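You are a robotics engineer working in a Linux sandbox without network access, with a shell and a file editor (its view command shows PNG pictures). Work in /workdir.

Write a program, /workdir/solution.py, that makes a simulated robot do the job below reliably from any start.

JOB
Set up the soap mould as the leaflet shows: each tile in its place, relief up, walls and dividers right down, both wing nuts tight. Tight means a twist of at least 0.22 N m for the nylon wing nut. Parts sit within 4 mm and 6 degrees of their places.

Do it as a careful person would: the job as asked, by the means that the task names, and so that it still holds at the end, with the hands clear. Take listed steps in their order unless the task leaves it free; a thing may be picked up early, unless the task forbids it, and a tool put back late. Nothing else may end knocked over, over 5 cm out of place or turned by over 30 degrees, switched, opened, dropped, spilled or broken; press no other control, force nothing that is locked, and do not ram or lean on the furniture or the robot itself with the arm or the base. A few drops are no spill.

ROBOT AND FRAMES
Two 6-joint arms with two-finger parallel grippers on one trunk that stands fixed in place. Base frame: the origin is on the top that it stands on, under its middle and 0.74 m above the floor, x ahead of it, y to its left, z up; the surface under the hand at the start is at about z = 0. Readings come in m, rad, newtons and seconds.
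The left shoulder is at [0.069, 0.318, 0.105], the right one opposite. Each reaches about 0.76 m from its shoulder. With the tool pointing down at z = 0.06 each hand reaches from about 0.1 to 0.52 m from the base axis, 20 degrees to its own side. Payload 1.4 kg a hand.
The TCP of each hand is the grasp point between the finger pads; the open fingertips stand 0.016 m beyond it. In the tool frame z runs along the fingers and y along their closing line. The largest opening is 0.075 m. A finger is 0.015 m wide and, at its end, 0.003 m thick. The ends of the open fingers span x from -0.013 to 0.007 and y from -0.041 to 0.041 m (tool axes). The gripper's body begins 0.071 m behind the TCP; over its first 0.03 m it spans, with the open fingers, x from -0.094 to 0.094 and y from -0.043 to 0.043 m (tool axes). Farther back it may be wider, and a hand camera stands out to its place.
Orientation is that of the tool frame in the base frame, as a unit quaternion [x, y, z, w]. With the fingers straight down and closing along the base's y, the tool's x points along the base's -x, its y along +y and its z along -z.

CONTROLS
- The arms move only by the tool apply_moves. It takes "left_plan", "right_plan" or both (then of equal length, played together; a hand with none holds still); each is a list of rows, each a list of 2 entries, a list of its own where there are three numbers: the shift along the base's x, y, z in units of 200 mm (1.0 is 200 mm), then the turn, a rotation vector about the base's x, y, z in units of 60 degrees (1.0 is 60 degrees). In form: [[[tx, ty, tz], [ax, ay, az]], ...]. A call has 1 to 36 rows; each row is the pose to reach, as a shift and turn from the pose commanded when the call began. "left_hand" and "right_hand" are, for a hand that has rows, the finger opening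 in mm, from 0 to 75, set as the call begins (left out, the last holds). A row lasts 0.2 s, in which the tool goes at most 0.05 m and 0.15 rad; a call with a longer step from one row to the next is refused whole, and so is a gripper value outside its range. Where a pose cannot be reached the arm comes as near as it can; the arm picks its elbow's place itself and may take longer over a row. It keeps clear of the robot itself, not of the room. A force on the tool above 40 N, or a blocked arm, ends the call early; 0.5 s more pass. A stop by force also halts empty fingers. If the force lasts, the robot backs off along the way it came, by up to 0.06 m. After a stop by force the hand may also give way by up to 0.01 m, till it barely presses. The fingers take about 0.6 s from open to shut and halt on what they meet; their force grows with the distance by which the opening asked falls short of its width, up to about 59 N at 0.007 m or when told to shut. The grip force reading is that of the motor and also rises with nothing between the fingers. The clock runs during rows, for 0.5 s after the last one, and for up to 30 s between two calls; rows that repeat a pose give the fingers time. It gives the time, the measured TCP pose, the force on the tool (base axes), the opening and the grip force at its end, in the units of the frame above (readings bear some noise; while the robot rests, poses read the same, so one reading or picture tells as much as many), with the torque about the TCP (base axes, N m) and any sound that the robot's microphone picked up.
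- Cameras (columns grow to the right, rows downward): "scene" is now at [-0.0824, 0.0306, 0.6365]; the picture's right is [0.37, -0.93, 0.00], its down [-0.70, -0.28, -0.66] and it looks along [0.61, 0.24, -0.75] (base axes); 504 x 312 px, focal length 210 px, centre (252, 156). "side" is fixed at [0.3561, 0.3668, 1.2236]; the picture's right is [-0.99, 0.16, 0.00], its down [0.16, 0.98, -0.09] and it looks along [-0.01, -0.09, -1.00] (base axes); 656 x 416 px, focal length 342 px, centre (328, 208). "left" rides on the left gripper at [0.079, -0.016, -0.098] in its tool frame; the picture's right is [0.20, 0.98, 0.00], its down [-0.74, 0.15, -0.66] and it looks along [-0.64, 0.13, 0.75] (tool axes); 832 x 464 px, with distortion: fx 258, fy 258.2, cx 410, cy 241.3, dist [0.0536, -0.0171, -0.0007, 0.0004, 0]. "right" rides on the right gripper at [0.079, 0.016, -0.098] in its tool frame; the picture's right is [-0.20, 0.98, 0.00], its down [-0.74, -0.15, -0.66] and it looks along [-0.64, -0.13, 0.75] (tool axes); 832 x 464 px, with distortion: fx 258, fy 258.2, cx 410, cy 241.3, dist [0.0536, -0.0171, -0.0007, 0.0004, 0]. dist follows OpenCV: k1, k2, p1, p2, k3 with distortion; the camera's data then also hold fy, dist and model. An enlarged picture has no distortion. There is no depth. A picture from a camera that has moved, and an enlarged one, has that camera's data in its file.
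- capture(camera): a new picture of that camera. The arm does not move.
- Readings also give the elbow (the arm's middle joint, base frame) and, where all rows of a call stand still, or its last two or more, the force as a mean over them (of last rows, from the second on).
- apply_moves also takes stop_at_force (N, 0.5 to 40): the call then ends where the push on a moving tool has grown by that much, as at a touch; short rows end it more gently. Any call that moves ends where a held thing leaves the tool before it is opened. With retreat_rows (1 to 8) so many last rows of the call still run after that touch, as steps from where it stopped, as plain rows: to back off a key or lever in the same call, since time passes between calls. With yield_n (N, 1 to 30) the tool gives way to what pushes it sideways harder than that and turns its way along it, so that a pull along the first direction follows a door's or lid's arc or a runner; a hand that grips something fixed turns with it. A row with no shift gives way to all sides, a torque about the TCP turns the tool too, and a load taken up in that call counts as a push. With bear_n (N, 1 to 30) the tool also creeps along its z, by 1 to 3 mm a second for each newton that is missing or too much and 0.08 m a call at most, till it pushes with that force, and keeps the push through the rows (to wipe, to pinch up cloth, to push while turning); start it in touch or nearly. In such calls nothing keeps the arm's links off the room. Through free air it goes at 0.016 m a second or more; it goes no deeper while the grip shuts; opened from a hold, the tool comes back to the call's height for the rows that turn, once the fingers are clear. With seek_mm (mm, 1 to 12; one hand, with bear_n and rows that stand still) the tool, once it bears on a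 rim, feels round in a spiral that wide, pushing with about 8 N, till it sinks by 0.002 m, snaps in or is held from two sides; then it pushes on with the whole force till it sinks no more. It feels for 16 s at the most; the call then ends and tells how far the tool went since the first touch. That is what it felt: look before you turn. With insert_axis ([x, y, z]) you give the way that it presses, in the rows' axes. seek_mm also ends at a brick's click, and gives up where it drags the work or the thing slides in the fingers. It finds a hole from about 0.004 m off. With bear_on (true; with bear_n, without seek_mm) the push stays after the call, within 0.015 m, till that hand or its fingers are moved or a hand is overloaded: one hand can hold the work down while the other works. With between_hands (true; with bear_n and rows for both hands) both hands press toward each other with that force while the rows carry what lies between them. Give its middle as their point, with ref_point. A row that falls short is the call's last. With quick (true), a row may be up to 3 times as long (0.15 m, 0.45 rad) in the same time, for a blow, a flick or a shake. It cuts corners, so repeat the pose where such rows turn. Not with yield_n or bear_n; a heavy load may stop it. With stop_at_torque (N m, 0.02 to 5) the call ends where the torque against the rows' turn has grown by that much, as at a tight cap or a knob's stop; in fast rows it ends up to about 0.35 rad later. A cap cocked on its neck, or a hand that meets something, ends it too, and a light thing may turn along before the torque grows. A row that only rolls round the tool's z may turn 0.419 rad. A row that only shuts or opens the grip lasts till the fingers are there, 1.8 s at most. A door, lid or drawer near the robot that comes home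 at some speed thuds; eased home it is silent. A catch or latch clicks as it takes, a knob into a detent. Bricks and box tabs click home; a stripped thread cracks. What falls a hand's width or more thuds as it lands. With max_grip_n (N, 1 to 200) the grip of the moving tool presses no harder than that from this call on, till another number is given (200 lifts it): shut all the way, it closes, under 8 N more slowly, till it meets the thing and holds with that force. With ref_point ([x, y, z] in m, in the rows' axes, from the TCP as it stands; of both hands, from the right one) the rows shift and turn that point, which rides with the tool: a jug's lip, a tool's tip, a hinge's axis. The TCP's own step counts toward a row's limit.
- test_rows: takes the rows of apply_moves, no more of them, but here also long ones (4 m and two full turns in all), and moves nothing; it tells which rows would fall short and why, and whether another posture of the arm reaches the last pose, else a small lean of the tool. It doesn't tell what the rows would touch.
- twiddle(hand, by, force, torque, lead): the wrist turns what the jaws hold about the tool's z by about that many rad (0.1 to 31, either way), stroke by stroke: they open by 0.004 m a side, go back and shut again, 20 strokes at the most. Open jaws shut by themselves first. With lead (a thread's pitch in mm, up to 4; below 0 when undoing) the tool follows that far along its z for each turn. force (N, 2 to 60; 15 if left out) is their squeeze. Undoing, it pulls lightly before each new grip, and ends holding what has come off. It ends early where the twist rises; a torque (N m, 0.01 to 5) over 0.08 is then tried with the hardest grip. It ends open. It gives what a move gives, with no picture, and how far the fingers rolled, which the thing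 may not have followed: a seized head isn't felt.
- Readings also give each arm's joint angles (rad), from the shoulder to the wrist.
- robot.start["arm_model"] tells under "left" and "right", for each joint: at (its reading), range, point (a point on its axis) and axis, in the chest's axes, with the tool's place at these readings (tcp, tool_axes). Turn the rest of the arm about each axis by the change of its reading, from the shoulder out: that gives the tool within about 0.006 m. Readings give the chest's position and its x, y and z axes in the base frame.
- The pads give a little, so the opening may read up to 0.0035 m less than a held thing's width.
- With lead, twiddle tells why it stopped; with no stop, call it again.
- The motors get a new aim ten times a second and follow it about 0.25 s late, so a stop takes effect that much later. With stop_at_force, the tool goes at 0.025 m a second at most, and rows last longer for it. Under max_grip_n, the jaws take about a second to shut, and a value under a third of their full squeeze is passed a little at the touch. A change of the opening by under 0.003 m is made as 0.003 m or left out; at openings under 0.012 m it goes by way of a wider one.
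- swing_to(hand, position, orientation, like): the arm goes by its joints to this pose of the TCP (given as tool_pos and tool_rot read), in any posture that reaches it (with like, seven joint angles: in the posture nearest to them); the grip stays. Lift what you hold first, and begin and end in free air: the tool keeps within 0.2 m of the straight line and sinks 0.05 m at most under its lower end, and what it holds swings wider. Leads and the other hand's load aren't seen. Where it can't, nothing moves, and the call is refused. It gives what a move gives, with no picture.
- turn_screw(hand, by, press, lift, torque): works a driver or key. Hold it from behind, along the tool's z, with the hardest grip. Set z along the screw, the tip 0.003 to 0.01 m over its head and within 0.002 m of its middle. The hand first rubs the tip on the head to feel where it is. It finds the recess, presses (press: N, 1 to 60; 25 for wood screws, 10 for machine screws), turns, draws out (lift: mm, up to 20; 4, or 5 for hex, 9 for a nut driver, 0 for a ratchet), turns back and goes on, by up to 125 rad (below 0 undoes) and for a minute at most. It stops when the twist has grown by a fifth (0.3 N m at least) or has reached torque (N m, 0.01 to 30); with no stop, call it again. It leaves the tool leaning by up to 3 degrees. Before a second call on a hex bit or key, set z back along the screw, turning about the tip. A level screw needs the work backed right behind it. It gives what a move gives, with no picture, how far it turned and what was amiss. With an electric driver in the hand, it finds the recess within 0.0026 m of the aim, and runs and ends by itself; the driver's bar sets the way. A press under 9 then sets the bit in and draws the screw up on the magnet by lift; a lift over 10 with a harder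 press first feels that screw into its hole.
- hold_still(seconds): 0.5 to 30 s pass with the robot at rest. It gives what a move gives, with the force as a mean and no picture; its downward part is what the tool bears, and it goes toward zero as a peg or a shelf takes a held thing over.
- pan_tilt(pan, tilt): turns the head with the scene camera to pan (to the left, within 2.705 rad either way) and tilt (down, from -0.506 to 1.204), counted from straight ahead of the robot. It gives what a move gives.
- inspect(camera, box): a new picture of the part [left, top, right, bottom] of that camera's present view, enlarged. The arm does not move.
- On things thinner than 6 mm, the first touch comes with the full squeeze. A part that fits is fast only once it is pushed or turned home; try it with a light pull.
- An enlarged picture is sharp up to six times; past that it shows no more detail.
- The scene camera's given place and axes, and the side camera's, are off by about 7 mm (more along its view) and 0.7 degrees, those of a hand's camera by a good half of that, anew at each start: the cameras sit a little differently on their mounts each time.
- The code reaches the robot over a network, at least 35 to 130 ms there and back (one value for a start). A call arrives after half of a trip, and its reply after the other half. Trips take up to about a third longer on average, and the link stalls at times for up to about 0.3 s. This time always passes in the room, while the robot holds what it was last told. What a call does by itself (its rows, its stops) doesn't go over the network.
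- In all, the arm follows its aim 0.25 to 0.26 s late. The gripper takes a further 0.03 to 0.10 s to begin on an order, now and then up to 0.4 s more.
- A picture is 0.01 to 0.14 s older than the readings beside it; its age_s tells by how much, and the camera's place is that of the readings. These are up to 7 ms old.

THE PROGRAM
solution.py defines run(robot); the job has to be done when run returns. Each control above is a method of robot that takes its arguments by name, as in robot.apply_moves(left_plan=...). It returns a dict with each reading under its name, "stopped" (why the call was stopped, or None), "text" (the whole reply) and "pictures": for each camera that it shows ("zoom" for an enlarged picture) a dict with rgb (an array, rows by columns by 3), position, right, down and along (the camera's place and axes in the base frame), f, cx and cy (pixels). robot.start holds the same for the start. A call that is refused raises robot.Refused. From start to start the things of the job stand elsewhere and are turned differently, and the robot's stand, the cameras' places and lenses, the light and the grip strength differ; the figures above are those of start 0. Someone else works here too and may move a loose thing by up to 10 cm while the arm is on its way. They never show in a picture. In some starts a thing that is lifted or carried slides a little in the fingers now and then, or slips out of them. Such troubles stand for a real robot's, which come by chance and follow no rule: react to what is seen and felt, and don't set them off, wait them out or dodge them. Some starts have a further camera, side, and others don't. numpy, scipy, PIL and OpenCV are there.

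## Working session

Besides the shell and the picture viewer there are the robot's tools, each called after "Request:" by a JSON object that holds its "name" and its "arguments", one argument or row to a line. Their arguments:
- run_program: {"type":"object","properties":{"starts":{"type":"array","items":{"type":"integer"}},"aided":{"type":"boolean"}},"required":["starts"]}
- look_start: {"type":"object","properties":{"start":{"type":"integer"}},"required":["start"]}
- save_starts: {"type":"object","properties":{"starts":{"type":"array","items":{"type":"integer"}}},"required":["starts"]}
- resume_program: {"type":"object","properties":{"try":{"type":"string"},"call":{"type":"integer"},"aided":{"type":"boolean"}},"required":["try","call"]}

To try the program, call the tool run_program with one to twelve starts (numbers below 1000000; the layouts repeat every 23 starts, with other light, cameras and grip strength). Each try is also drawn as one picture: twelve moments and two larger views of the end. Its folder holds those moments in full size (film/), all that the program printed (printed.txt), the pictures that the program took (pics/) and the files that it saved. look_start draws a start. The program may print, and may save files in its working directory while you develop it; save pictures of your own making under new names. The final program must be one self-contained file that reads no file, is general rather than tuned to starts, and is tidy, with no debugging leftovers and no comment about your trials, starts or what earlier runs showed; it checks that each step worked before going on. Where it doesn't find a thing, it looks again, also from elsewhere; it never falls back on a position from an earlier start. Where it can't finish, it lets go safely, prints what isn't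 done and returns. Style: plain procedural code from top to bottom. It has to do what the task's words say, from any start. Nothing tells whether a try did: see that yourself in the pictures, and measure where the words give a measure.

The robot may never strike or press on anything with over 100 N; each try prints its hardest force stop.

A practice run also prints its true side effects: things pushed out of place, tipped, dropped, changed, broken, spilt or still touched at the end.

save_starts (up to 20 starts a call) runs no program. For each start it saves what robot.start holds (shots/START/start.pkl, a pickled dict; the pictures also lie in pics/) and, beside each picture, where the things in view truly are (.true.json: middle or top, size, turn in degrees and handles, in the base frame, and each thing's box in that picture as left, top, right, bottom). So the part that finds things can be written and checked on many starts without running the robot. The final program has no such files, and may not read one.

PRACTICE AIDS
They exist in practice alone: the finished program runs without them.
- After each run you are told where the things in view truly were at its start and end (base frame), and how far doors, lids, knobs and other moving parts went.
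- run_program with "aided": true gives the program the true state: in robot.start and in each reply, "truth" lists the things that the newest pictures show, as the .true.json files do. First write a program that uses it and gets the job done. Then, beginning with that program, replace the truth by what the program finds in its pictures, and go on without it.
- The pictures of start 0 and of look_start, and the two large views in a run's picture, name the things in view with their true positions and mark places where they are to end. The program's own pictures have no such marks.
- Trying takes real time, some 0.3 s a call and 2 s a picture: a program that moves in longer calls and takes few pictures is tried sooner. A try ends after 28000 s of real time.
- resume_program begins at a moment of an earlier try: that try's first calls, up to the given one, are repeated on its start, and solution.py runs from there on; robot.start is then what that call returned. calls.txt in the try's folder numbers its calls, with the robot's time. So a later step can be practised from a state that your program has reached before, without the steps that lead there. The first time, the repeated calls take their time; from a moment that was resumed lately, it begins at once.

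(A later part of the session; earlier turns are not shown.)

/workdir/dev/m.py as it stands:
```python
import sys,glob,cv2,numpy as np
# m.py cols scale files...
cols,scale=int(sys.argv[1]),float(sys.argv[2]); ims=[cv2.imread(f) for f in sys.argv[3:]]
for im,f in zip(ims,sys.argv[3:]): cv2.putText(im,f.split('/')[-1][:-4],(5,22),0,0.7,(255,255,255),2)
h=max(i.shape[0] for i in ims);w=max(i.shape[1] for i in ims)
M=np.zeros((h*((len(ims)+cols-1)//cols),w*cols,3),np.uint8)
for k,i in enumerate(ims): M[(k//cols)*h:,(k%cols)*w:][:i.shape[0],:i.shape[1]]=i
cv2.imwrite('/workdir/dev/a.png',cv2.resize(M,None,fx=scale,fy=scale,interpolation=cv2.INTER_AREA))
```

```bash
cd /workdir; cat src/7_calibration.py src/7z_fallen.py src/9_nuts.py
```

```text
# ---------------------------------------------------------------- calibrating the arms and cameras on the parts

FINGERTIP = np.array([0.0, 0.0, 0.016])


def fingertips_seen(job, arm):
    """Where the point between the fingertips lies for the hand's camera, or None if the fingers show badly."""
    views = []
    for width in (0.02, 0.075):
        set_jaws(job, arm, width)
        view = look(job, arm, apply(tool(job, arm), np.array(cuboid(-30, 15, -55, 55, -20, 25)) / 1000))
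        view["only here"] = [("hand", FINGERS[k], shift(0, k * opening(job, arm) / 2, 0)) for k in (-1, 1)]
        views.append(dict(view, body="camera", mount=np.eye(4)))
    nominal = job["nominal mount"][arm]
    poses = search(views, [], {"hand": np.eye(4), "camera": nominal}, ["camera"], {"hand"}, 3.5, 0.1)
    result = fit(views, [], poses, [prior("camera", None, nominal, 4, 0.2)], {"hand"}, (5, 3, 2), 2.0)
    return apply(inv(result["poses"]["camera"]), FINGERTIP) if result["share"]["hand"] > 0.7 else None


def viewpoints(job, arm, centres, count, chosen=()):
    """Adds joint angles, as unlike as may be, at which the hand looks at one of the centres from a safe height."""
    rng, chosen, n = np.random.default_rng(job["setbacks"]), list(chosen), 800
    centre = rng.choice(centres, n) + [0, 0, 0.02]
    bearing = np.arctan2(*(centre - arm_foot(arm)).T[1::-1])
    R = rz(bearing) @ ry(-rng.uniform(-0.2, 0.9, n)) @ rx(rng.uniform(-0.45, 0.45, n)) @ rz(rng.uniform(-1.2, 1.2, n)) @ DOWN
    tools = pose(R, centre - R[:, :, 2] * rng.uniform(0.14, 0.21, (n, 1)))
    q, margin = joints_for(job, arm, tools)
    room = np.minimum(clearance(tools, hand_balls(arm, 0.075), obstacles(job)), room_for_arm(job, arm, q, obstacles(job)))
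    q = q[(margin > 0.1) & (tools[:, 2, 3] > 0.14) & (room > 0.035)]
    while len(q) and len(chosen) < count:
        gaps = norm((q[:, None] - chosen) * [3, 2, 2, 1, 1, 0.6]).min(1) if chosen else -norm(q - q.mean(0))
        chosen.append(q[gaps.argmax()])
    return chosen


def landmarks(job):
    return {name for name in job["poses"] if job["kind"][name] != "nut"}


def total_share(result, names):
    return sum(result["share"][name] * result["count"][name] for name in names) / (sum(result["count"][name] for name in names) + 10)


def anchored(job, view, mm, degrees):
    """The view with its camera's pose fitted to the parts in it; None if that fails."""
    body, scene, poses, names = view["body"], bench_scene(job), poses_with(job, [view]), landmarks(job)
    for spread in (1, 2, 0.5, 3):
        start = search([view], scene, poses, [body], names, spread * mm, spread * degrees, view["pose"] @ shift(0, 0, 0.1))
        result = fit([view], scene, start, [prior(body, None, start[body], 10, 2)], names, (8, 5, 3), 5.0)
        if total_share(result, names) > 0.55:
            return dict(view, pose=result["poses"][body], covariance=result["covariance"][body], maps={})
    return None


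def adjust(job, views):
    """Fits the parts and the views' cameras to one another."""
    poses, names = poses_with(job, views), landmarks(job)
    priors = [prior(view["body"], None, view["pose"], 6, 0.6) for view in views] + [belief(job, name, poses) for name in names]
    result = fit(views, bench_scene(job), poses, priors, names, (6, 4, 3, 2), 6.0)
    job["poses"].update({name: result["poses"][name] for name in names})
    start = result["poses"]
    for view in views:
        alone = fit([view], bench_scene(job), start, [prior(view["body"], None, start[view["body"]], 10, 2)], names, (2,), 6.0)
        view.update(pose=alone["poses"][view["body"]], covariance=alone["covariance"][view["body"]])


def solve_calibration(job, source, views, fingertips=None):
    """Finds how an arm or the head stands, how its joints misread and how its camera sits. Gives each view's misfit."""
    views = [view for view in views if view["source"] == source]
    sigma = np.r_[0.015, 0.015, 0.004, 0.012, 0.02, 0.02, np.full(6, 0.03), np.repeat([0.007, 0.012] if source == "head" else [0.004, 0.005], 3)]
    floor = np.diag(np.repeat([0.0007, 0.003], 3) ** 2)
    weights = [np.linalg.cholesky(inv(4 * view["covariance"] + floor)).T for view in views]

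    def residuals(x):
        stand, joint_error, mount = (x * sigma).reshape(3, 6)
        job["stand"][source], job["mount"][source] = nudged(np.eye(4), stand), nudged(job["nominal mount"][source], mount)
        job["calibration"][source] = job["joint_error"][source] = joint_error
        misfits = []
        for view, weight in zip(views, weights):
            T = job["stand"][source] @ view["reading"] if source == "head" else tool_for(job, source, view["reading"])
            misfits.append(weight @ offset(T @ job["mount"][source] @ inv(view["mount"]), view["pose"]))
        if fingertips is not None:
            misfits.append((apply(job["mount"][source], fingertips) - FINGERTIP) / 0.0003)
        return np.concatenate(misfits + [x])

    best = least_squares(residuals, np.zeros(len(sigma)), loss="soft_l1", f_scale=2, max_nfev=25).x
    return norm(residuals(best)[:6 * len(views)].reshape(-1, 6))


def align_head(job, views):
    """Makes the head's views agree with one another, by way of the parts that are known so far."""
    fitted = list(filter(None, (anchored(job, view, 8, 1) for view in views)))
    adjust(job, fitted)
    solve_calibration(job, "head", fitted)
    for view in views:
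        view["pose"] = job["stand"]["head"] @ view["reading"] @ job["mount"]["head"] @ inv(view["mount"])
    adjust(job, views)


def calibrate(job, head_views):
    """Has each hand look at the parts from several sides, and works out the errors of the arms and the head."""
    fingertips, views = dict.fromkeys(ARMS), []
    for arm in ARMS:
        rest(job, arm)
        fingertips[arm], count = fingertips_seen(job, arm), 0
        solve_calibration(job, arm, views, fingertips[arm])
        centres = [job["poses"][name][:3, 3] for name in sorted(landmarks(job))]
        for q in viewpoints(job, arm, centres, 9, viewpoints(job, arm, [job["poses"]["base"][:3, 3]], 4)):
            travel(job, arm, q)
            if fingertips[arm] is None:
                fingertips[arm] = fingertips_seen(job, arm)
            whole = view_of(job, arm, enlarged(job, arm, (0, 0) + job["lens"][arm]["rgb"].shape[1::-1]))
            view = anchored(job, kept(job, whole), *((4, 0.7) if count else (12, 2.0)))
            if view:
                views, count = views + [view], count + 1
                solve_calibration(job, arm, views, fingertips[arm])
        if count < 4:
            raise Setback(f"the {arm} hand's camera does not find the parts")
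    adjust(job, views)
    views += [anchored(job, view, 4, 0.4) or view for view in head_views]
    adjust(job, views)
    for source in ARMS + ["head"]:
        if np.median(solve_calibration(job, source, views, fingertips.get(source))) > 5:
            raise Setback(f"the pictures from the {source} camera do not agree")
    job["calibrated"] = True

# ---------------------------------------------------------------- finding a part that has fallen or been moved

def face_points(kind):
    """Points spread over the faces of a part's bulk, and for each the outward normal times the area that it stands for."""
    low, high = SHAPES[kind]["boxes"][0] if kind == "cleat" else SHAPES[kind]["box"] * ([0.9, 0.6, 0.9] if kind == "nut" else 1)
    counts = np.clip(np.round((high - low) / np.cbrt(np.prod(high - low)) * 3.5), 1, 16).astype(int)
    points, areas = [], []
    for axis in range(3):
        for sign, side in ((-1, low), (1, high)):
            steps = [side[k:k + 1] if k == axis else low[k] + (np.arange(n) + 0.5) / n * (high - low)[k] for k, n in enumerate(counts)]
            points.append(np.stack(np.meshgrid(*steps), -1).reshape(-1, 3))
            areas += [sign * np.eye(3)[axis] * np.prod(np.delete((high - low) / counts, axis))] * len(points[-1])
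    return np.vstack(points), np.array(areas)


def relief_map(job):
    """The height of the known things over the bench, in cells of 2 mm."""
    xy = np.stack(np.meshgrid(*[np.arange(low, high, 0.002) for low, high in BENCH.T], indexing="ij"), -1)
    placed = [(name, solid, job["poses"][name]) for name, solid, _ in bench_scene(job) if job["poses"][name][2, 3] < 0.12]
    depth = cast(np.array([0, 0, 8.0]), np.c_[xy.reshape(-1, 2) / 8, -np.ones(xy.size // 2)], placed)[0]
    return np.maximum(8 - depth, 0).reshape(xy.shape[:2]).astype(np.float32)


def evidence(job, view, kind):
    """For every second pixel: whether it speaks for (1) or against (-1) the part showing there, and the depth of the known things."""
    m, camera = SHAPES[kind]["material"][0], camera_of(view)
    poses, own = poses_with(job, [view]), view["material"][::2, ::2] == SHAPES[kind]["material"][0]
    rays = rays_of(view, camera, np.argwhere(np.ones_like(own))[:, ::-1] * 2.0)
    depth, material, _ = cast(camera[:3, 3], rays, [(name, solid, poses[name] @ local) for name, solid, local in bench_scene(job)])
    known = cv2.dilate((material == m).reshape(own.shape).astype(np.uint8), np.ones((3, 3))) > 0
    points = camera[:3, 3] + rays * np.minimum(depth, 2)[:, None] / np.where(material == 0, 1.1, 1)[:, None]
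    on_bench = (free_of_clutter(job["clutter"], points[:, :2]) > 0).reshape(own.shape)
    value = np.where(own, 1.0 * (~known & on_bench), -1) * ~silhouettes(job, view, view["only here"])[::2, ::2]
    return np.dstack([cv2.GaussianBlur(value.astype(np.float32), (0, 0), 1), depth.reshape(own.shape)]).astype(np.float32)


def tumbled(job, views, kind, near=None):
    """Likely poses for a part that may lie anyhow, on the bench or on other things, judged by the materials in the views."""
    rng, heights = np.random.default_rng(job["setbacks"]), relief_map(job)
    (points, areas), rim = face_points(kind), SHAPES[kind]["points"]
    points, feet = points - middle(kind), np.vstack([rim[::len(rim) // 150 + 1], points]) - middle(kind)
    maps, radius, seeds = [evidence(job, view, kind) for view in views], norm(feet).max(), []
    for view, values in zip(views, maps):
        camera = camera_of(view)
        rays = rays_of(view, camera, np.argwhere(values[..., 0] > 0.6)[:, ::-1] * 2.0)
        xy = camera[:2, 3] + rays[:, :2] * (rng.uniform(0, 0.07, (len(rays), 1)) - camera[2, 3]) / np.minimum(rays[:, 2:], -0.01)
        seeds.append(xy if near is None else xy[norm(xy - near[:2]) < radius + 0.06])
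    if not sum(len(xy) for xy in seeds):
        return []

    def weigh(R, xy):
        turned_feet = feet @ R.transpose(0, 2, 1)
        gaps = turned_feet[..., 2] - sample(heights, (turned_feet[..., :2] + xy[:, None] - BENCH[0])[..., ::-1] / 0.002)
        centre = np.c_[xy, -gaps.min(1)]
        tipping = np.max([np.where(turned_feet @ way > -0.003, gaps, 1).min(1) for way in rz(np.arange(8) * np.pi / 4)[:, 0]], 0) + centre[:, 2]
        world, facing, score = points @ R.transpose(0, 2, 1) + centre[:, None], areas @ R.transpose(0, 2, 1), 0
        for view, values in zip(views, maps):
            camera = camera_of(view)
            rays = world - camera[:3, 3]
            seen = rays @ camera[:3, :3]
            uv = project(view, seen)
            value, depth = np.moveaxis(sample(values, uv / 2), -1, 0)
            shown = ((uv > 0) & (uv < view["size"])).all(2) & (seen[..., 2] < depth + 0.003)
            score += (value * shown * np.maximum(-(facing * rays).sum(2), 0) / norm(rays)).sum(1)
        return score / len(views) / (norm(areas).sum() / 4) - 15 * tipping, centre

    n, faces = 6000, np.array([rx(k * np.pi / 2) for k in range(2)] + [ry(np.pi / 2)])
    R = rz(rng.uniform(0, 2 * np.pi, n)) @ rx(rng.normal(size=n) * rng.choice([0, 0.15, 0.5], n)) @ rz(rng.uniform(0, 2 * np.pi, n))
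    R, xy = R @ rng.choice(faces, n), rng.choice(np.vstack(seeds), n) + rng.normal(size=(n, 2)) * 0.15 * radius
    score, centre = (np.concatenate(column) for column in zip(*[weigh(R[k:k + 1000], xy[k:k + 1000]) for k in range(0, n, 1000)]))
    for count, size in zip((60, 50, 40, 30, 24, 18, 12, 10, 8, 6, 5), np.geomspace(0.012, 0.0012, 11)):
        keep, extent = [], np.abs(R) @ np.ptp(SHAPES[kind]["box"], axis=0)
        for k in np.argsort(-score)[:1500]:
            if len(keep) < count and (norm(centre[keep] - centre[k]) + norm(extent[keep] - extent[k])).min(initial=1) > 0.25 * radius:
                keep.append(k)
        steps = rng.normal(size=(len(keep), 1200 // count, 5)) * size * rng.choice([0, 0.5, 1.5], (len(keep), 1200 // count, 5))
        steps[:, 0] = 0
        turns = rot((steps[..., 2:] / np.maximum(norm(np.cross(feet[:, None], np.eye(3))).max(0), 0.02)).reshape(-1, 3))
        R, xy = np.repeat(R[keep], 1200 // count, 0) @ turns, (centre[keep, None, :2] + steps[..., :2]).reshape(-1, 2)
        score, centre = weigh(R, xy)
        best = score.reshape(len(keep), -1).argmax(1) + np.arange(len(keep)) * (1200 // count)
        R, score, centre = R[best], score[best], centre[best]
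    return [pose(R[k], centre[k] - R[k] @ middle(kind)) for k in np.argsort(-score) if score[k] > 0.5 * score.max()]


def best_guess(job, views, name, guesses):
    """Fits each guess at a missing part's pose to the views. Gives how well the best one shows, and its pose."""
    kind = job["kind"][name]
    scene, poses = bench_scene(job) + [(name, SHAPES[kind], np.eye(4))], poses_with(job, views)
    best, degrees = (0, None), np.degrees(0.003 / np.maximum(np.ptp(SHAPES[kind]["box"], axis=0)[[[1, 2], [0, 2], [0, 1]]].max(1) / 2, 0.02))
    for T in guesses + [T @ flipped(kind) for T in guesses if kind in ("cleat", "nut")]:
        start = search(views, scene, dict(poses, **{name: T}), [name], {name}, 3, degrees, T @ pose(p=middle(kind)))
        start[name] = right_way_round(views, scene, start, name, kind)
        result = fit(views, scene, start, [prior(name, None, start[name], 5, 5)], {name}, (5, 3, 3), 3.0)
        merit = shows(job, result, name) * min(result["count"][name] / 60, 1) ** 0.3
        if merit > best[0]:
            best = merit, result["poses"][name]
    return best


def close_views(job, centre):
    """Pictures of a place from the nearer hand, taken from two sides and fitted to the known parts."""
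    views = []
    for arm in sorted(ARMS, key=lambda arm: norm(centre - arm_foot(arm))):
        for q in [] if views or holds(job, arm) else viewpoints(job, arm, [centre], 3)[1:]:
            travel(job, arm, q, 0.075)
            view = kept(job, look(job, arm, centre + corners_of(np.array([[-0.12, -0.12, 0], [0.12, 0.12, 0.04]]))))
            result = fit([view], bench_scene(job), poses_with(job, [view]), [prior(view["body"], None, view["pose"], 1, 0.2)], landmarks(job), (5, 3))
            views.append(with_materials(job, dict(view, pose=result["poses"][view["body"]])))
    return views


def track_down(job, name, views, guesses):
    """Looks for a part however it lies: first in the head's views, then from close by. Says whether it was found."""
    kind, last = job["kind"][name], job["last seen"].get(name, job["poses"]["base"])
    job["poses"].pop(name, None)
    merit, T = best_guess(job, views, name, guesses + tumbled(job, views, kind))
    places = [apply(last, middle(kind)), last[:3, 3] + np.random.default_rng(job["setbacks"]).normal(size=3) * 0.1]
    if merit > 0.45:
        guesses = [T] + guesses
        places = [apply(T, middle(kind))] + [place for place in places if norm((place - apply(T, middle(kind)))[:2]) > 0.05]
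    for place in places:
        close = close_views(job, place * [1, 1, 0])
        closer, U = best_guess(job, close, name, guesses + tumbled(job, close, kind, place)) if close else (0, None)
        if closer > 0.6 or merit > 0.8:
            job["poses"][name] = U if closer > 0.6 else T
            return True
    return False

# ---------------------------------------------------------------- screwing a nut down

# Half open, the fingers straddle the nut's hub and push both wings round; wide open, they clear the wings.
STRADDLE, CLEAR_OF_WINGS = 0.019, 0.062
STROKE, WING_LAG, RAISED, PRESSED = np.radians(200), 0.56, 0.009, 0.003
TIGHT = 0.36


def stroke_poses(stroke, yaws):
    R = stroke["lean"] @ rz(yaws) @ DOWN
    return pose(R, stroke["centre"] - R @ [-0.002, -0.001, 0.016])


def plan_stroke(job, name):
    """The arm, its lean and its first and last heading for a stroke to the right about the nut's stud."""
    around, yaws, options = obstacles(job, [name]), np.arange(72) * np.pi / 36, []
    centre = apply(job["poses"]["base"], np.r_[job["placed"][name][:2, 3], (CLEAT_TOP + 6.5) / 1000])
    for arm in ARMS:
        for lean in [np.zeros(3)] + [rz(way * np.pi / 4) @ [size, 0, 0] for size in (0.07, 0.14, 0.2) for way in range(8)]:
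            stroke = {"arm": arm, "centre": centre, "lean": rot(lean), "trim": np.zeros(6), "idle": [0.08], "snug": False}
            tools = stroke_poses(stroke, yaws)
            q, margin = joints_for(job, arm, tools)
            room = clearance(shift(0, 0, RAISED) @ tools, hand_balls(arm, CLEAR_OF_WINGS), around)
            margin = np.minimum(margin, 20 * np.minimum(room, room_for_arm(job, arm, q, around)))
            worst = np.min([np.roll(margin, k) for k in range(round(STROKE / yaws[1]) + 1)], 0)
            merit, first = min(worst.max(), 0.14) - 0.25 * norm(lean), yaws[worst.argmax()]
            tried = sum(arm == other["arm"] and norm(rotvec(other["lean"]) - lean) < 0.1 for other in job["failed"].get("stroke", []))
            options += [(merit - 0.2 * tried, dict(stroke, first=first, last=first - STROKE))] * int(merit > -0.15)
    if not options:
        raise Setback("no hand has room to turn the wing nut")
    return best_of(options)[1]


def stroke_yaw(job, stroke):
    """The hand's present heading, counted on from the middle of the stroke."""
    middle_yaw = (stroke["first"] + stroke["last"]) / 2
    return middle_yaw + heading(rz(-middle_yaw) @ stroke["lean"].T @ aim(job, stroke["arm"])[:3, :3] @ DOWN)


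def sweep(job, stroke, yaw, jaws=None, lift=0.0, **options):
    """Turns the hand about the stud to a heading, once the jaws are as asked. Shortens the stroke where the arm falls short."""
    arm, start = stroke["arm"], stroke_yaw(job, stroke)
    yaws = np.linspace(start, yaw, int(abs(yaw - start) / 0.13) + 2)
    path = list(joints_for(job, arm, pose(p=stroke["trim"][:3] + [0, 0, lift]) @ stroke_poses(stroke, yaws))[0])
    stopped = play(job, arm, [job["command"][arm]] * (0 if jaws is None else 4) + path, jaws, **options)
    if stopped != OUT_OF_REACH:
        return stopped
    end = "last" if yaw < start else "first"
    stroke[end] = stroke_yaw(job, stroke) + 0.05 * np.sign(start - yaw)
    if stroke["first"] - stroke["last"] < 1.8:
        job["failed"].setdefault("stroke", []).append(stroke)
        raise Setback(f"the {arm} hand has too little room to turn the wing nut")
    return sweep(job, stroke, stroke[end], lift=lift)


def open_up(job, stroke):
    """Takes the fingers off the wings, and opens them wide only where a leaning hand's lower tip misses the cleat."""
    sweep(job, stroke, stroke_yaw(job, stroke), STRADDLE + 0.012, RAISED)
    set_jaws(job, stroke["arm"], CLEAR_OF_WINGS)


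def on_stud(job, seat, height, yaw):
    """The pose of a nut on the stud of a seat, so high over the cleat."""
    return pose(rz(yaw), apply(job["poses"]["base"], np.r_[seat[:2, 3], CLEAT_TOP / 1000 + height]))


def read_nut(job, arm, name):
    """Fits where the hand is, and how far the nut has turned and sunk on its stud. Gives its height over the cleat."""
    view = look(job, arm, outline(job, name, margin=0.02))
    scene, before = scene_now(job)
    others = [other for other in mould(job) if other != name]
    priors = [prior(arm, None, before[arm], 3, 0.5)] + [belief(job, other, before) for other in others[1:]]
    for spread in (0, 3, 8):
        poses = search([view], scene, before, [arm], set(others), spread, spread / 10, before[name]) if spread else before
        result, tries = fit([view], scene, poses, priors, set(others)), []
        for turn, height in [(turn, height) for turn in (0, 0.8, -0.8, 1.6) for height in (0.0015, 0.005)]:
            if turn == 0 or best_of(tries)[0] < 0.8:
                poses = dict(result["poses"], **{name: on_stud(job, job["placed"][name], height, heading(before[name]) + turn)})
                poses = search([view], scene, poses, [name], {name}, (0.3, 0.3, 1.2), (0.5, 0.5, 15))
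                alone = fit([view], scene, poses, [belief(job, name, poses)], {name}, (4, 3), 3.0)
                tries.append((shows(job, alone, name), alone))
        merit, alone = best_of(tries)
        if min(merit, total_share(result, others)) > 0.6 - 0.1 * (spread == 8):
            adopt(job, alone, others + [name], arm)
            return (inv(job["poses"]["base"]) @ job["poses"][name])[2, 3] - CLEAT_TOP / 1000
    raise Setback("the wing nut is not seen on its stud")


def turn_nut(job, stroke, snug):
    """Takes the nut round to the stroke's end, in small steps once it is snug. Gives True as soon as it is tight."""
    arm, jaws, press = stroke["arm"], STRADDLE, PRESSED
    for _ in range(40):
        if snug:
            yaw = stroke_yaw(job, stroke)
            press = np.clip(press + (tool(job, arm) - stroke_poses(stroke, yaw))[2, 3] / 2, 0, 0.012)
            stopped = sweep(job, stroke, max(yaw - 0.13 * (jaws is None), stroke["last"]), jaws, -press)
        else:
            stopped = sweep(job, stroke, stroke["last"], jaws, -press, stop_at_torque=0.2)
        torque, jaws = job["now"][arm + "_wrist_torque"][2], None
        twist = torque - np.median(stroke["idle"])
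        if norm(offset(aim(job, arm), tool(job, arm))[:2] - stroke["trim"][:2]) > 0.013:
            raise Setback("the fingers have slid off the wing nut")
        if twist > TIGHT and (job["now"][arm + "_finger_force"] > 6 or twist > TIGHT + 0.2):
            return True
        if stroke_yaw(job, stroke) < stroke["last"] + 0.02:
            break
        snug |= "torque" in (stopped or "")
    stroke["snug"] = twist > 0.13
    stroke["idle"] += [torque] * (not stroke["snug"])
    return False


def screw_down(job, name):
    """Turns a nut that sits on its stud, stroke by stroke, till it is tight on the cleat."""
    stroke = plan_stroke(job, name)
    arm = stroke["arm"]
    travel_to(job, arm, shift(0, 0, 0.03) @ stroke_poses(stroke, stroke["first"]), CLEAR_OF_WINGS)
    job["doubted"].add(name)
    height = read_nut(job, arm, name)
    job["doubted"].remove(name)
    stroke["trim"] = lag(job, arm)
    for n in range(24):
        behind = (heading(job["poses"][name]) - stroke["first"]) % np.pi
        sweep(job, stroke, stroke["first"] + (behind - np.pi) * (behind > (1.75 if n else 0.6)), lift=RAISED if n else 0.03)
        start = stroke_poses(stroke, stroke_yaw(job, stroke))
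        start[2, 3] += abs(start[2, 1]) * CLEAR_OF_WINGS / 2
        line_up(job, arm, start, stroke["centre"][None], 0.0015, trim=stroke["trim"] if n else None)
        stroke["trim"] = lag(job, arm)
        tight = turn_nut(job, stroke, stroke["snug"] or height < 0.0013)
        job["poses"][name] = pose(rz(heading(tool(job, arm)) + WING_LAG), job["poses"][name][:3, 3])
        open_up(job, stroke)
        if tight:
            height = min(height, read_nut(job, arm, name))
            if height < 0.0025:
                job["tight"].add(name)
                break
            sweep(job, stroke, stroke["first"], STRADDLE)
            open_up(job, stroke)
        sweep(job, stroke, stroke["first"], lift=RAISED)
        height = read_nut(job, arm, name)
    move_by(job, arm, z=0.04)
    if name not in job["tight"]:
        raise Setback("the wing nut does not go down to the cleat")
```

```bash
cd /workdir; cat dev/tr.sh; grep -n '!!!!' runs/049_start101/trace.txt; bash dev/tr.sh 049_start101 460 60 220
```

```text
#!/bin/bash
# tr.sh RUN [from] [lines] [width] : compact trace
grep -v '^ *File\|^ *[~^]' /workdir/runs/$1*/trace.txt | awk -v a=${2:-0} '$1>=a' | sed 's/fit locate/loc/; s/ [0-9.]*\/[0-9]* \[[-0-9. ]*\] |/ |/' | cut -c1-${4:-150} | head -${3:-80}
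28:416 !!!! a wall stands too far in for the end block
116:543 !!!! a wall stands too far in for the end block
265:751 !!!! the fingers shut to 0.0 mm on the cleat
282:773 !!!! the fingers shut to 13.1 mm on the cleat
460 survey 4 views block 2:0.72[339 474 15]
460 best_guess block 2 head 5 0.91 [347 478 3] up[0. 1. 100.] yaw -143 1s
460 fit guess_head x22 
465 best_guess block 2 left 3 0.96 [350 481 0] up[0. -1. 100.] yaw -142 1s
465 fit guess_left x5 
465 out_of_place []
465 misfit block [388.7 33.4] [296.3 193.3 33. 26.2 177.7 0.6]
465 ==== next_move t=743 real=380 placed=8 389MB
465 plan_move wall 1 left g3 seat cost 1.0 [219 60 18]
467 fit sight x1 left | wall 1 0.98/187 [3.1 3. 2.6 1.2 -2.9 0.3]
467 ==== next_move t=751 real=383 placed=8 389MB
467 plan_move wall 1 left g3 seat cost 1.0 [219 60 18]
469 fit sight x1 left | wall 1 0.82/207 [-3.1 -3.4 -1.5 -2.2 3. -0.3]
469 ==== next_move t=752 real=385 placed=8 389MB
469 plan_move wall 1 left g3 seat cost 1.0 [219 60 18]
471 fit sight x1 left | wall 1 0.98/185 [3.5 4.1 2.3 2. -3. 0.5]
471 ==== next_move t=754 real=386 placed=8 389MB
471 plan_move wall 1 left g3 seat cost 1.0 [219 60 18]
473 fit sight x1 left | wall 1 0.83/192 [2.8 4.3 3.3 1.7 -2.7 0.5]
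473 ==== next_move t=756 real=388 placed=8 389MB
473 plan_move wall 1 left g3 seat cost 1.0 [219 60 18]
475 fit sight x3 left | wall 1 0.69/187 [2.8 5.3 4.3 2.4 -2.8 0.6]
475 ==== next_move t=757 real=389 placed=8 389MB
475 plan_move wall 1 left g3 seat cost 1.1 [219 60 18]
477 fit sight x1 left | wall 1 0.73/186 [1.9 3.3 3.8 1.4 -2.1 0.4]
477 ==== next_move t=759 real=391 placed=8 389MB
477 plan_move wall 1 left g10 seat cost 1.1 [219 60 18]
479 fit sight x3 left | wall 1 0.71/190 [2.2 4.8 3.8 -0.1 -0.8 0. ]
480 line_up [-0.4 0.7 0.4 0. 0.1 0.2] F[2 -2 2] lag[0 1 0]
483 set_jaws left 0.0 -> 13.4 50.5 at [226.7 73.9 76.1] F[0 0 2] lag[0 0 -3]
483 misfit wall [25.5 47.2] [21.2 -1.5 18.5 -4.5 -11.7 2. ]
484 misfit wall [26.7 65. ] [23. 1.7 34.7 -3.5 -12.4 1.7]
488 loc x3 left | wall 1 0.82/356 [-13.1 0. 21.9 0.1 -3.2 0.4]
488 misfit wall [11.6 13.2] [-10.5 4.1 10.4 0.2 1.1 -0.3]
493 line_up [-0.1 -0.1 -0.8 0. 0. -0.2] F[0 0 0] lag[1 1 0]
495 lower [0.3 -0.2 1. -0.3 -0.3 0. ] z 77.5 F[0 1 4] lag[1 1 -4]
498 loc x1 left | wall 1 0.93/239 [-0.4 -0.4 0.1 0.4 -0.3 0. ]
498 misfit wall [1.4 0.9] [-0.7 -0.9 -0.5 -0.1 0.6 0.2]
502 lower [-0.2 -0.7 1.3 -0.6 -0.6 -0.1] z 78.2 F[3 -1 6] lag[-4 6 -4]
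505 loc x1 left | wall 1 0.96/239 [0.1 -0.2 0. 0.3 0.1 0. ]
505 push_outward None
507 set_jaws left 32.0 -> 32.3 0.0 at [227.2 74.7 77.6] F[2 -1 1] lag[-2 0 1]
511 loc x1 left | wall 1 0.97/285 [-0.1 0.5 -0.4 0.3 0.2 0. ]
511 misfit wall [0.6 0. ] [-0.1 0.5 -0.4 0.3 0.2 0. ]
511 ==== next_move t=790 real=420 placed=9 389MB
511 plan_move block 2 left g513 seat cost 2.2 [339 126 18]
514 fit sight x1 left | block 2 0.97/212 [-0.2 -0.2 0. 0.1 0. 0. ]
516 line_up [-0.3 0.3 -1.2 -0.1 0.2 0.3] F[1 0 1] lag[-2 0 -3]
518 set_jaws left 0.0 -> 29.6 50.0 at [358.4 469.4 34.8] F[1 0 2] lag[-2 0 -4]
522 loc x1 left | block 2 0.90/227 [-0.1 0.2 -0.1 -0.2 -0.1 0.1]
522 misfit block [4.1 89.6] [2.9 -1.8 89. 0.6 -0.3 0.5]
524 line_up [0.4 -0.2 1.7 -0.1 -0.2 0. ] F[2 -1 1] lag[-2 -1 2]
525 lower [-0.5 0.1 -0.9 -0.1 -0.1 0. ] z 121.7 F[0 0 0] lag[-2 -1 3]
525 wall_faces [-50.5 52.2]
525 misfit block [1.2 69.3] [-0.3 -1. 69.2 -0.2 0. 0. ]
527 lower [0.5 -0.4 4.3 -0.3 -0.5 0. ] z 100.8 F[1 0 5] lag[-2 -1 -5]
529 loc x2 left | block 2 0.69/214 [0.7 -0.4 0.3 0.4 0.6 0.2]
529 wall_faces [-50.6 52.3]
529 misfit block [1.5 49.2] [-0.1 -1.3 48.6 -0.7 -0.1 -0.3]
534 line_up [0.1 -0.5 0.9 -0.4 -0.4 -0.1] F[0 0 0] lag[-4 1 -2]
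```

```bash
cd /workdir; bash dev/tr.sh 049_start101 735 62 220; ls runs/049_start101 | head -30; cat dev/lib.py
```

```text
735 line_up [0.5 0. -0.2 0.1 0. -0.2] F[0 0 0] lag[-2 -1 -2]
736 lower [-0.1 0.1 -1.7 0.1 0.1 -0.1] z 104.2 F[1 -1 0] lag[-2 -1 0]
736 misfit cleat [0.4 18.6] [-0.1 -0.3 18.3 -0.2 0.1 -0.1]
737 lower [-0.5 0.1 0.8 0.1 -0.1 -0.1] z 90.7 F[2 -1 1] lag[-1 -1 -1]
737 misfit cleat [0.6 4.9] [0.1 -0.5 4.8 0. 0.1 -0.1]
739 lower [-0.2 0.6 1.8 0. -0.1 0. ] z 85.7 F[3 -1 4] lag[-1 -2 -5]
739 misfit cleat [0.7 -0.1] [-0.4 -0.5 -0.2 0.1 0. 0. ]
741 set_jaws left 33.0 -> 33.4 0.1 at [339.3 127.4 86. ] F[0 0 0] lag[0 -1 1]
744 loc x1 left | cleat 2 0.83/314 [0.6 -0.5 -0.1 -0.6 0. -0.3]
744 misfit cleat [1.2 0.8] [0.6 -0.5 -0.1 -0.6 0. -0.3]
744 ==== next_move t=1095 real=650 placed=14 389MB
744 plan_move cleat 1 left g939 seat cost 2.1 [200 -73 58]
746 fit sight x1 left | cleat 1 0.73/201 [0. -0.2 0. -0.1 -0.1 0. ]
749 line_up [-0.3 -0.8 -0.6 -0.2 0.2 -0.3] F[1 0 1] lag[-1 -2 -6]
751 set_jaws left 0.0 -> 0.0 38.8 at [469.5 478.6 28.5] F[-2 -1 0] lag[1 -2 -3]
751 !!!! the fingers shut to 0.0 mm on the cleat
751 ==== take_stock t=1108 real=655 placed=14 389MB
764 fit find_group x1 head | cleat 2 0.95/253 [0.1 -0.1 0. 0.2 -0.1 0. ]
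764 find_group base 0.8620850253498954
764 out_of_place []
764 out_of_place []
764 survey 2 views cleat 1:0.87[493 557 0]
764 best_guess cleat 1 head 7 0.80 [492 557 0] up[-3. 0. 100.] yaw -124 1s
764 fit guess_head x17 
768 best_guess cleat 1 left 6 0.75 [497 565 -1] up[-54. -2. 84.] yaw -123 2s
768 fit guess_left x14 
768 misfit cleat [712.5 -48.6] [695.5 120.9 -58.5 2.2 -32.9 2.7]
768 ==== next_move t=1128 real=673 placed=14 389MB
768 plan_move cleat 1 left g21 seat cost 3.1 [198 -73 58]
770 fit sight x3 left | cleat 1 0.60/233 [-1.7 -2.2 2.3 -0.6 -0.8 -1. ]
771 line_up [0.2 -0.7 0.3 -0.2 0.4 -0.1] F[-2 -2 0] lag[3 3 0]
773 set_jaws left 0.0 -> 13.1 50.1 at [493.9 558.4 40.7] F[1 0 4] lag[-7 -5 -13]
773 !!!! the fingers shut to 13.1 mm on the cleat
773 ==== take_stock t=1142 real=678 placed=14 389MB
786 fit find_group x1 head | cleat 2 0.96/250 [0.1 -0.1 0. 0.3 -0.1 0. ]
786 find_group base 0.8591240734156143
786 out_of_place []
786 out_of_place []
786 survey 2 views cleat 1:0.78[511 579 0]
786 best_guess cleat 1 head 5 0.96 [505 568 11] up[-100. 0. 4.] yaw 64 1s
786 fit guess_head x13 
790 best_guess cleat 1 left 8 0.80 [502 564 16] up[-100. 0. 2.] yaw 49 2s
790 fit guess_left x18 
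790 misfit cleat [749. -25.8] [697.8 116.5 -41.1 -1.9 88.9 1.7]
790 ==== next_move t=1166 real=697 placed=14 389MB
790 plan_move cleat 1 left g1266 hand cost 8.0 [420 -49 87]
792 fit sight x3 left | cleat 1 0.65/213 [1.1 -0.8 0. 0. 0. 0.2]
795 line_up [-0.3 0.1 -0.1 -0.3 0.3 0.1] F[-1 1 -1] lag[3 -2 7]
797 set_jaws left 0.0 -> 13.6 50.1 at [492.7 594.9 24.1] F[2 2 0] lag[2 -1 9]
802 fit sight x1 right | cleat 1 0.87/156 [-0.4 -1.3 -0.1 -0.2 0.2 0. ]
804 line_up [-0.2 0.2 0.1 0.2 0.3 0.1] F[1 -1 -1] lag[-2 2 4]
807 set_jaws right 0.0 -> 29.4 50.1 at [396.5 -97.8 83.6] F[1 0 0] lag[-2 1 3]
808 set_jaws left 34.0 -> 33.6 0.0 at [432.1 -44.5 115.9] F[0 0 0] lag[0 -1 -1]
810 ==== next_move t=1221 real=742 placed=14 389MB
810 plan_move cleat 1 right g31 seat cost 2.7 [198 -73 58]
813 loc x1 right | cleat 1 0.81/278 [1.5 0. -1.7 0.1 0.3 0.3]
813 misfit cleat [2.8 44.2] [0.9 -0.7 43.6 0.3 0.9 -1. ]
814 line_up [-0.1 -0.6 1.1 0.1 -0.3 -0.1] F[1 1 0] lag[-1 0 1]
815 lower [-0.5 -0.3 0.7 0.2 -0.3 0. ] z 107.8 F[1 1 0] lag[0 0 0]
815 misfit cleat [0.5 20.8] [-0.2 0.1 20.6 -0.1 -0.4 0. ]
817 lower [0. 0.2 -0.5 0.2 -0.5 -0.1] z 90.6 F[-1 0 1] lag[0 0 -1]
817 misfit cleat [0.5 3.8] [0.4 0. 3.2 -0.3 -0.4 -0.1]
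calls.txt
film
film.png
fit_0389_sight.jpg
fit_0397_locate.jpg
fit_0403_locate.jpg
fit_0409_locate.jpg
fit_0416_locate.jpg
fit_0428_find_group.jpg
fit_0447_find_group.jpg
fit_0460_guess_head.jpg
fit_0465_guess_left.jpg
fit_0467_sight.jpg
fit_0469_sight.jpg
fit_0471_sight.jpg
fit_0473_sight.jpg
fit_0475_sight.jpg
fit_0477_sight.jpg
fit_0479_sight.jpg
fit_0488_locate.jpg
fit_0498_locate.jpg
fit_0505_locate.jpg
fit_0511_locate.jpg
fit_0514_sight.jpg
fit_0522_locate.jpg
fit_0529_locate.jpg
fit_0537_locate.jpg
fit_0543_locate.jpg
fit_0555_find_group.jpg
fit_0575_find_group.jpg
import pickle,time,json,sys,glob,os
from PIL import Image
for f in sorted(glob.glob('/workdir/src/[0-9]*.py')): exec(compile(open(f).read(),f,'exec'))
np.set_printoptions(precision=2,suppress=True,linewidth=200)
NAME={'mould base':'base','side wall':'wall','end block':'block','long divider':'long divider','short divider':'short divider','clamp cleat':'cleat','sun tile':'sun','leaf tile':'leaf','flower tile':'flower'}
LAY=json.load(open('/workdir/dev/layouts.json'))
def truth_of(s): return [(NAME[t['name']],pose(rz(np.radians(t['yaw'])),t['centre'][:2]+[t['foot_top_z'][0]])) for t in LAY[str(s%23)]]
def sheet(ims,cols,out='/workdir/dev/a.png',scale=1):
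    h=max(i.shape[0] for i in ims);w=max(i.shape[1] for i in ims)
    M=np.zeros((h*((len(ims)+cols-1)//cols),w*cols,3),np.uint8)
    for k,i in enumerate(ims): M[(k//cols)*h:,(k%cols)*w:][:i.shape[0],:i.shape[1]]=i
    Image.fromarray(cv2.resize(M,None,fx=scale,fy=scale,interpolation=cv2.INTER_AREA)).save(out)
def diff(A,B): d=offset(A,B); return np.r_[d[:3]*1e3,np.degrees(d[3:])]
def stitched(q): return dict(q[0],rgb=np.vstack([np.hstack([q[0]['rgb'],q[1]['rgb']]),np.hstack([q[2]['rgb'],q[3]['rgb']])]))

def load(path, robot=None):
    job = pickle.load(open(path, 'rb')); job['robot'] = robot; job.setdefault('doubted', set()); job.setdefault('tight', set())
    seats = [s for step in STEPS for _, s in step]
    job['placed'] = {n: seats[i] for n, i in job['placed'].items()}
    if 'racks' in job:
        L = [T for k, T in job['racks'] if k == 'long divider'][0]; Sh = [T for k, T in job.pop('racks') if k != 'long divider'][0]
        job['kind']['rack'] = 'rack'; job['poses']['rack'] = pose(rz(heading(L)), apply(L, (0, 0.024 * np.sign((inv(L) @ Sh)[1, 3]), 0)) * [1, 1, 0])
        job.update({'failed': {}, 'setbacks': 0, 'last seen': {}, 'bench colour': {'head': job['bench colour']}, 'doubted': set()})
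    return job

def pic(run,n):
    calls=[int(l.split()[0]) for l in open(f'/workdir/runs/{run}/calls.txt') if 'inspect' in l]
    files=sorted(glob.glob(f'/workdir/runs/{run}/pics/*_zoom.json'),key=lambda f:int(os.path.basename(f).split('_')[0]))
    f=files[calls.index(n)-len(calls)]; j=json.load(open(f)); j['rgb']=np.array(Image.open(f[:-4]+'png').convert('RGB')); return j
```

```bash
cd /workdir; ls runs/049_start101 | grep -E 'fit_07[4-9]'; python dev/m.py 2 0.9 runs/049_start101/fit_0746_sight.jpg runs/049_start101/fit_0768_guess_left.jpg runs/049_start101/fit_0770_sight.jpg runs/049_start101/fit_0792_sight.jpg; grep -E '^(74[4-9]|75[0-2]) ' runs/049_start101/calls.txt | cut -c1-300
```

```text
fit_0744_locate.jpg
fit_0746_sight.jpg
fit_0764_find_group.jpg
fit_0764_guess_head.jpg
fit_0768_guess_left.jpg
fit_0770_sight.jpg
fit_0786_find_group.jpg
fit_0786_guess_head.jpg
fit_0790_guess_left.jpg
fit_0792_sight.jpg
744 1095.7 s inspect
745 1100.0 s apply_moves
746 1100.1 s inspect
747 1102.1 s apply_moves
748 1103.5 s apply_moves
749 1104.9 s apply_moves
750 1106.3 s apply_moves
751 1107.5 s apply_moves
752 1108.5 s apply_moves
```

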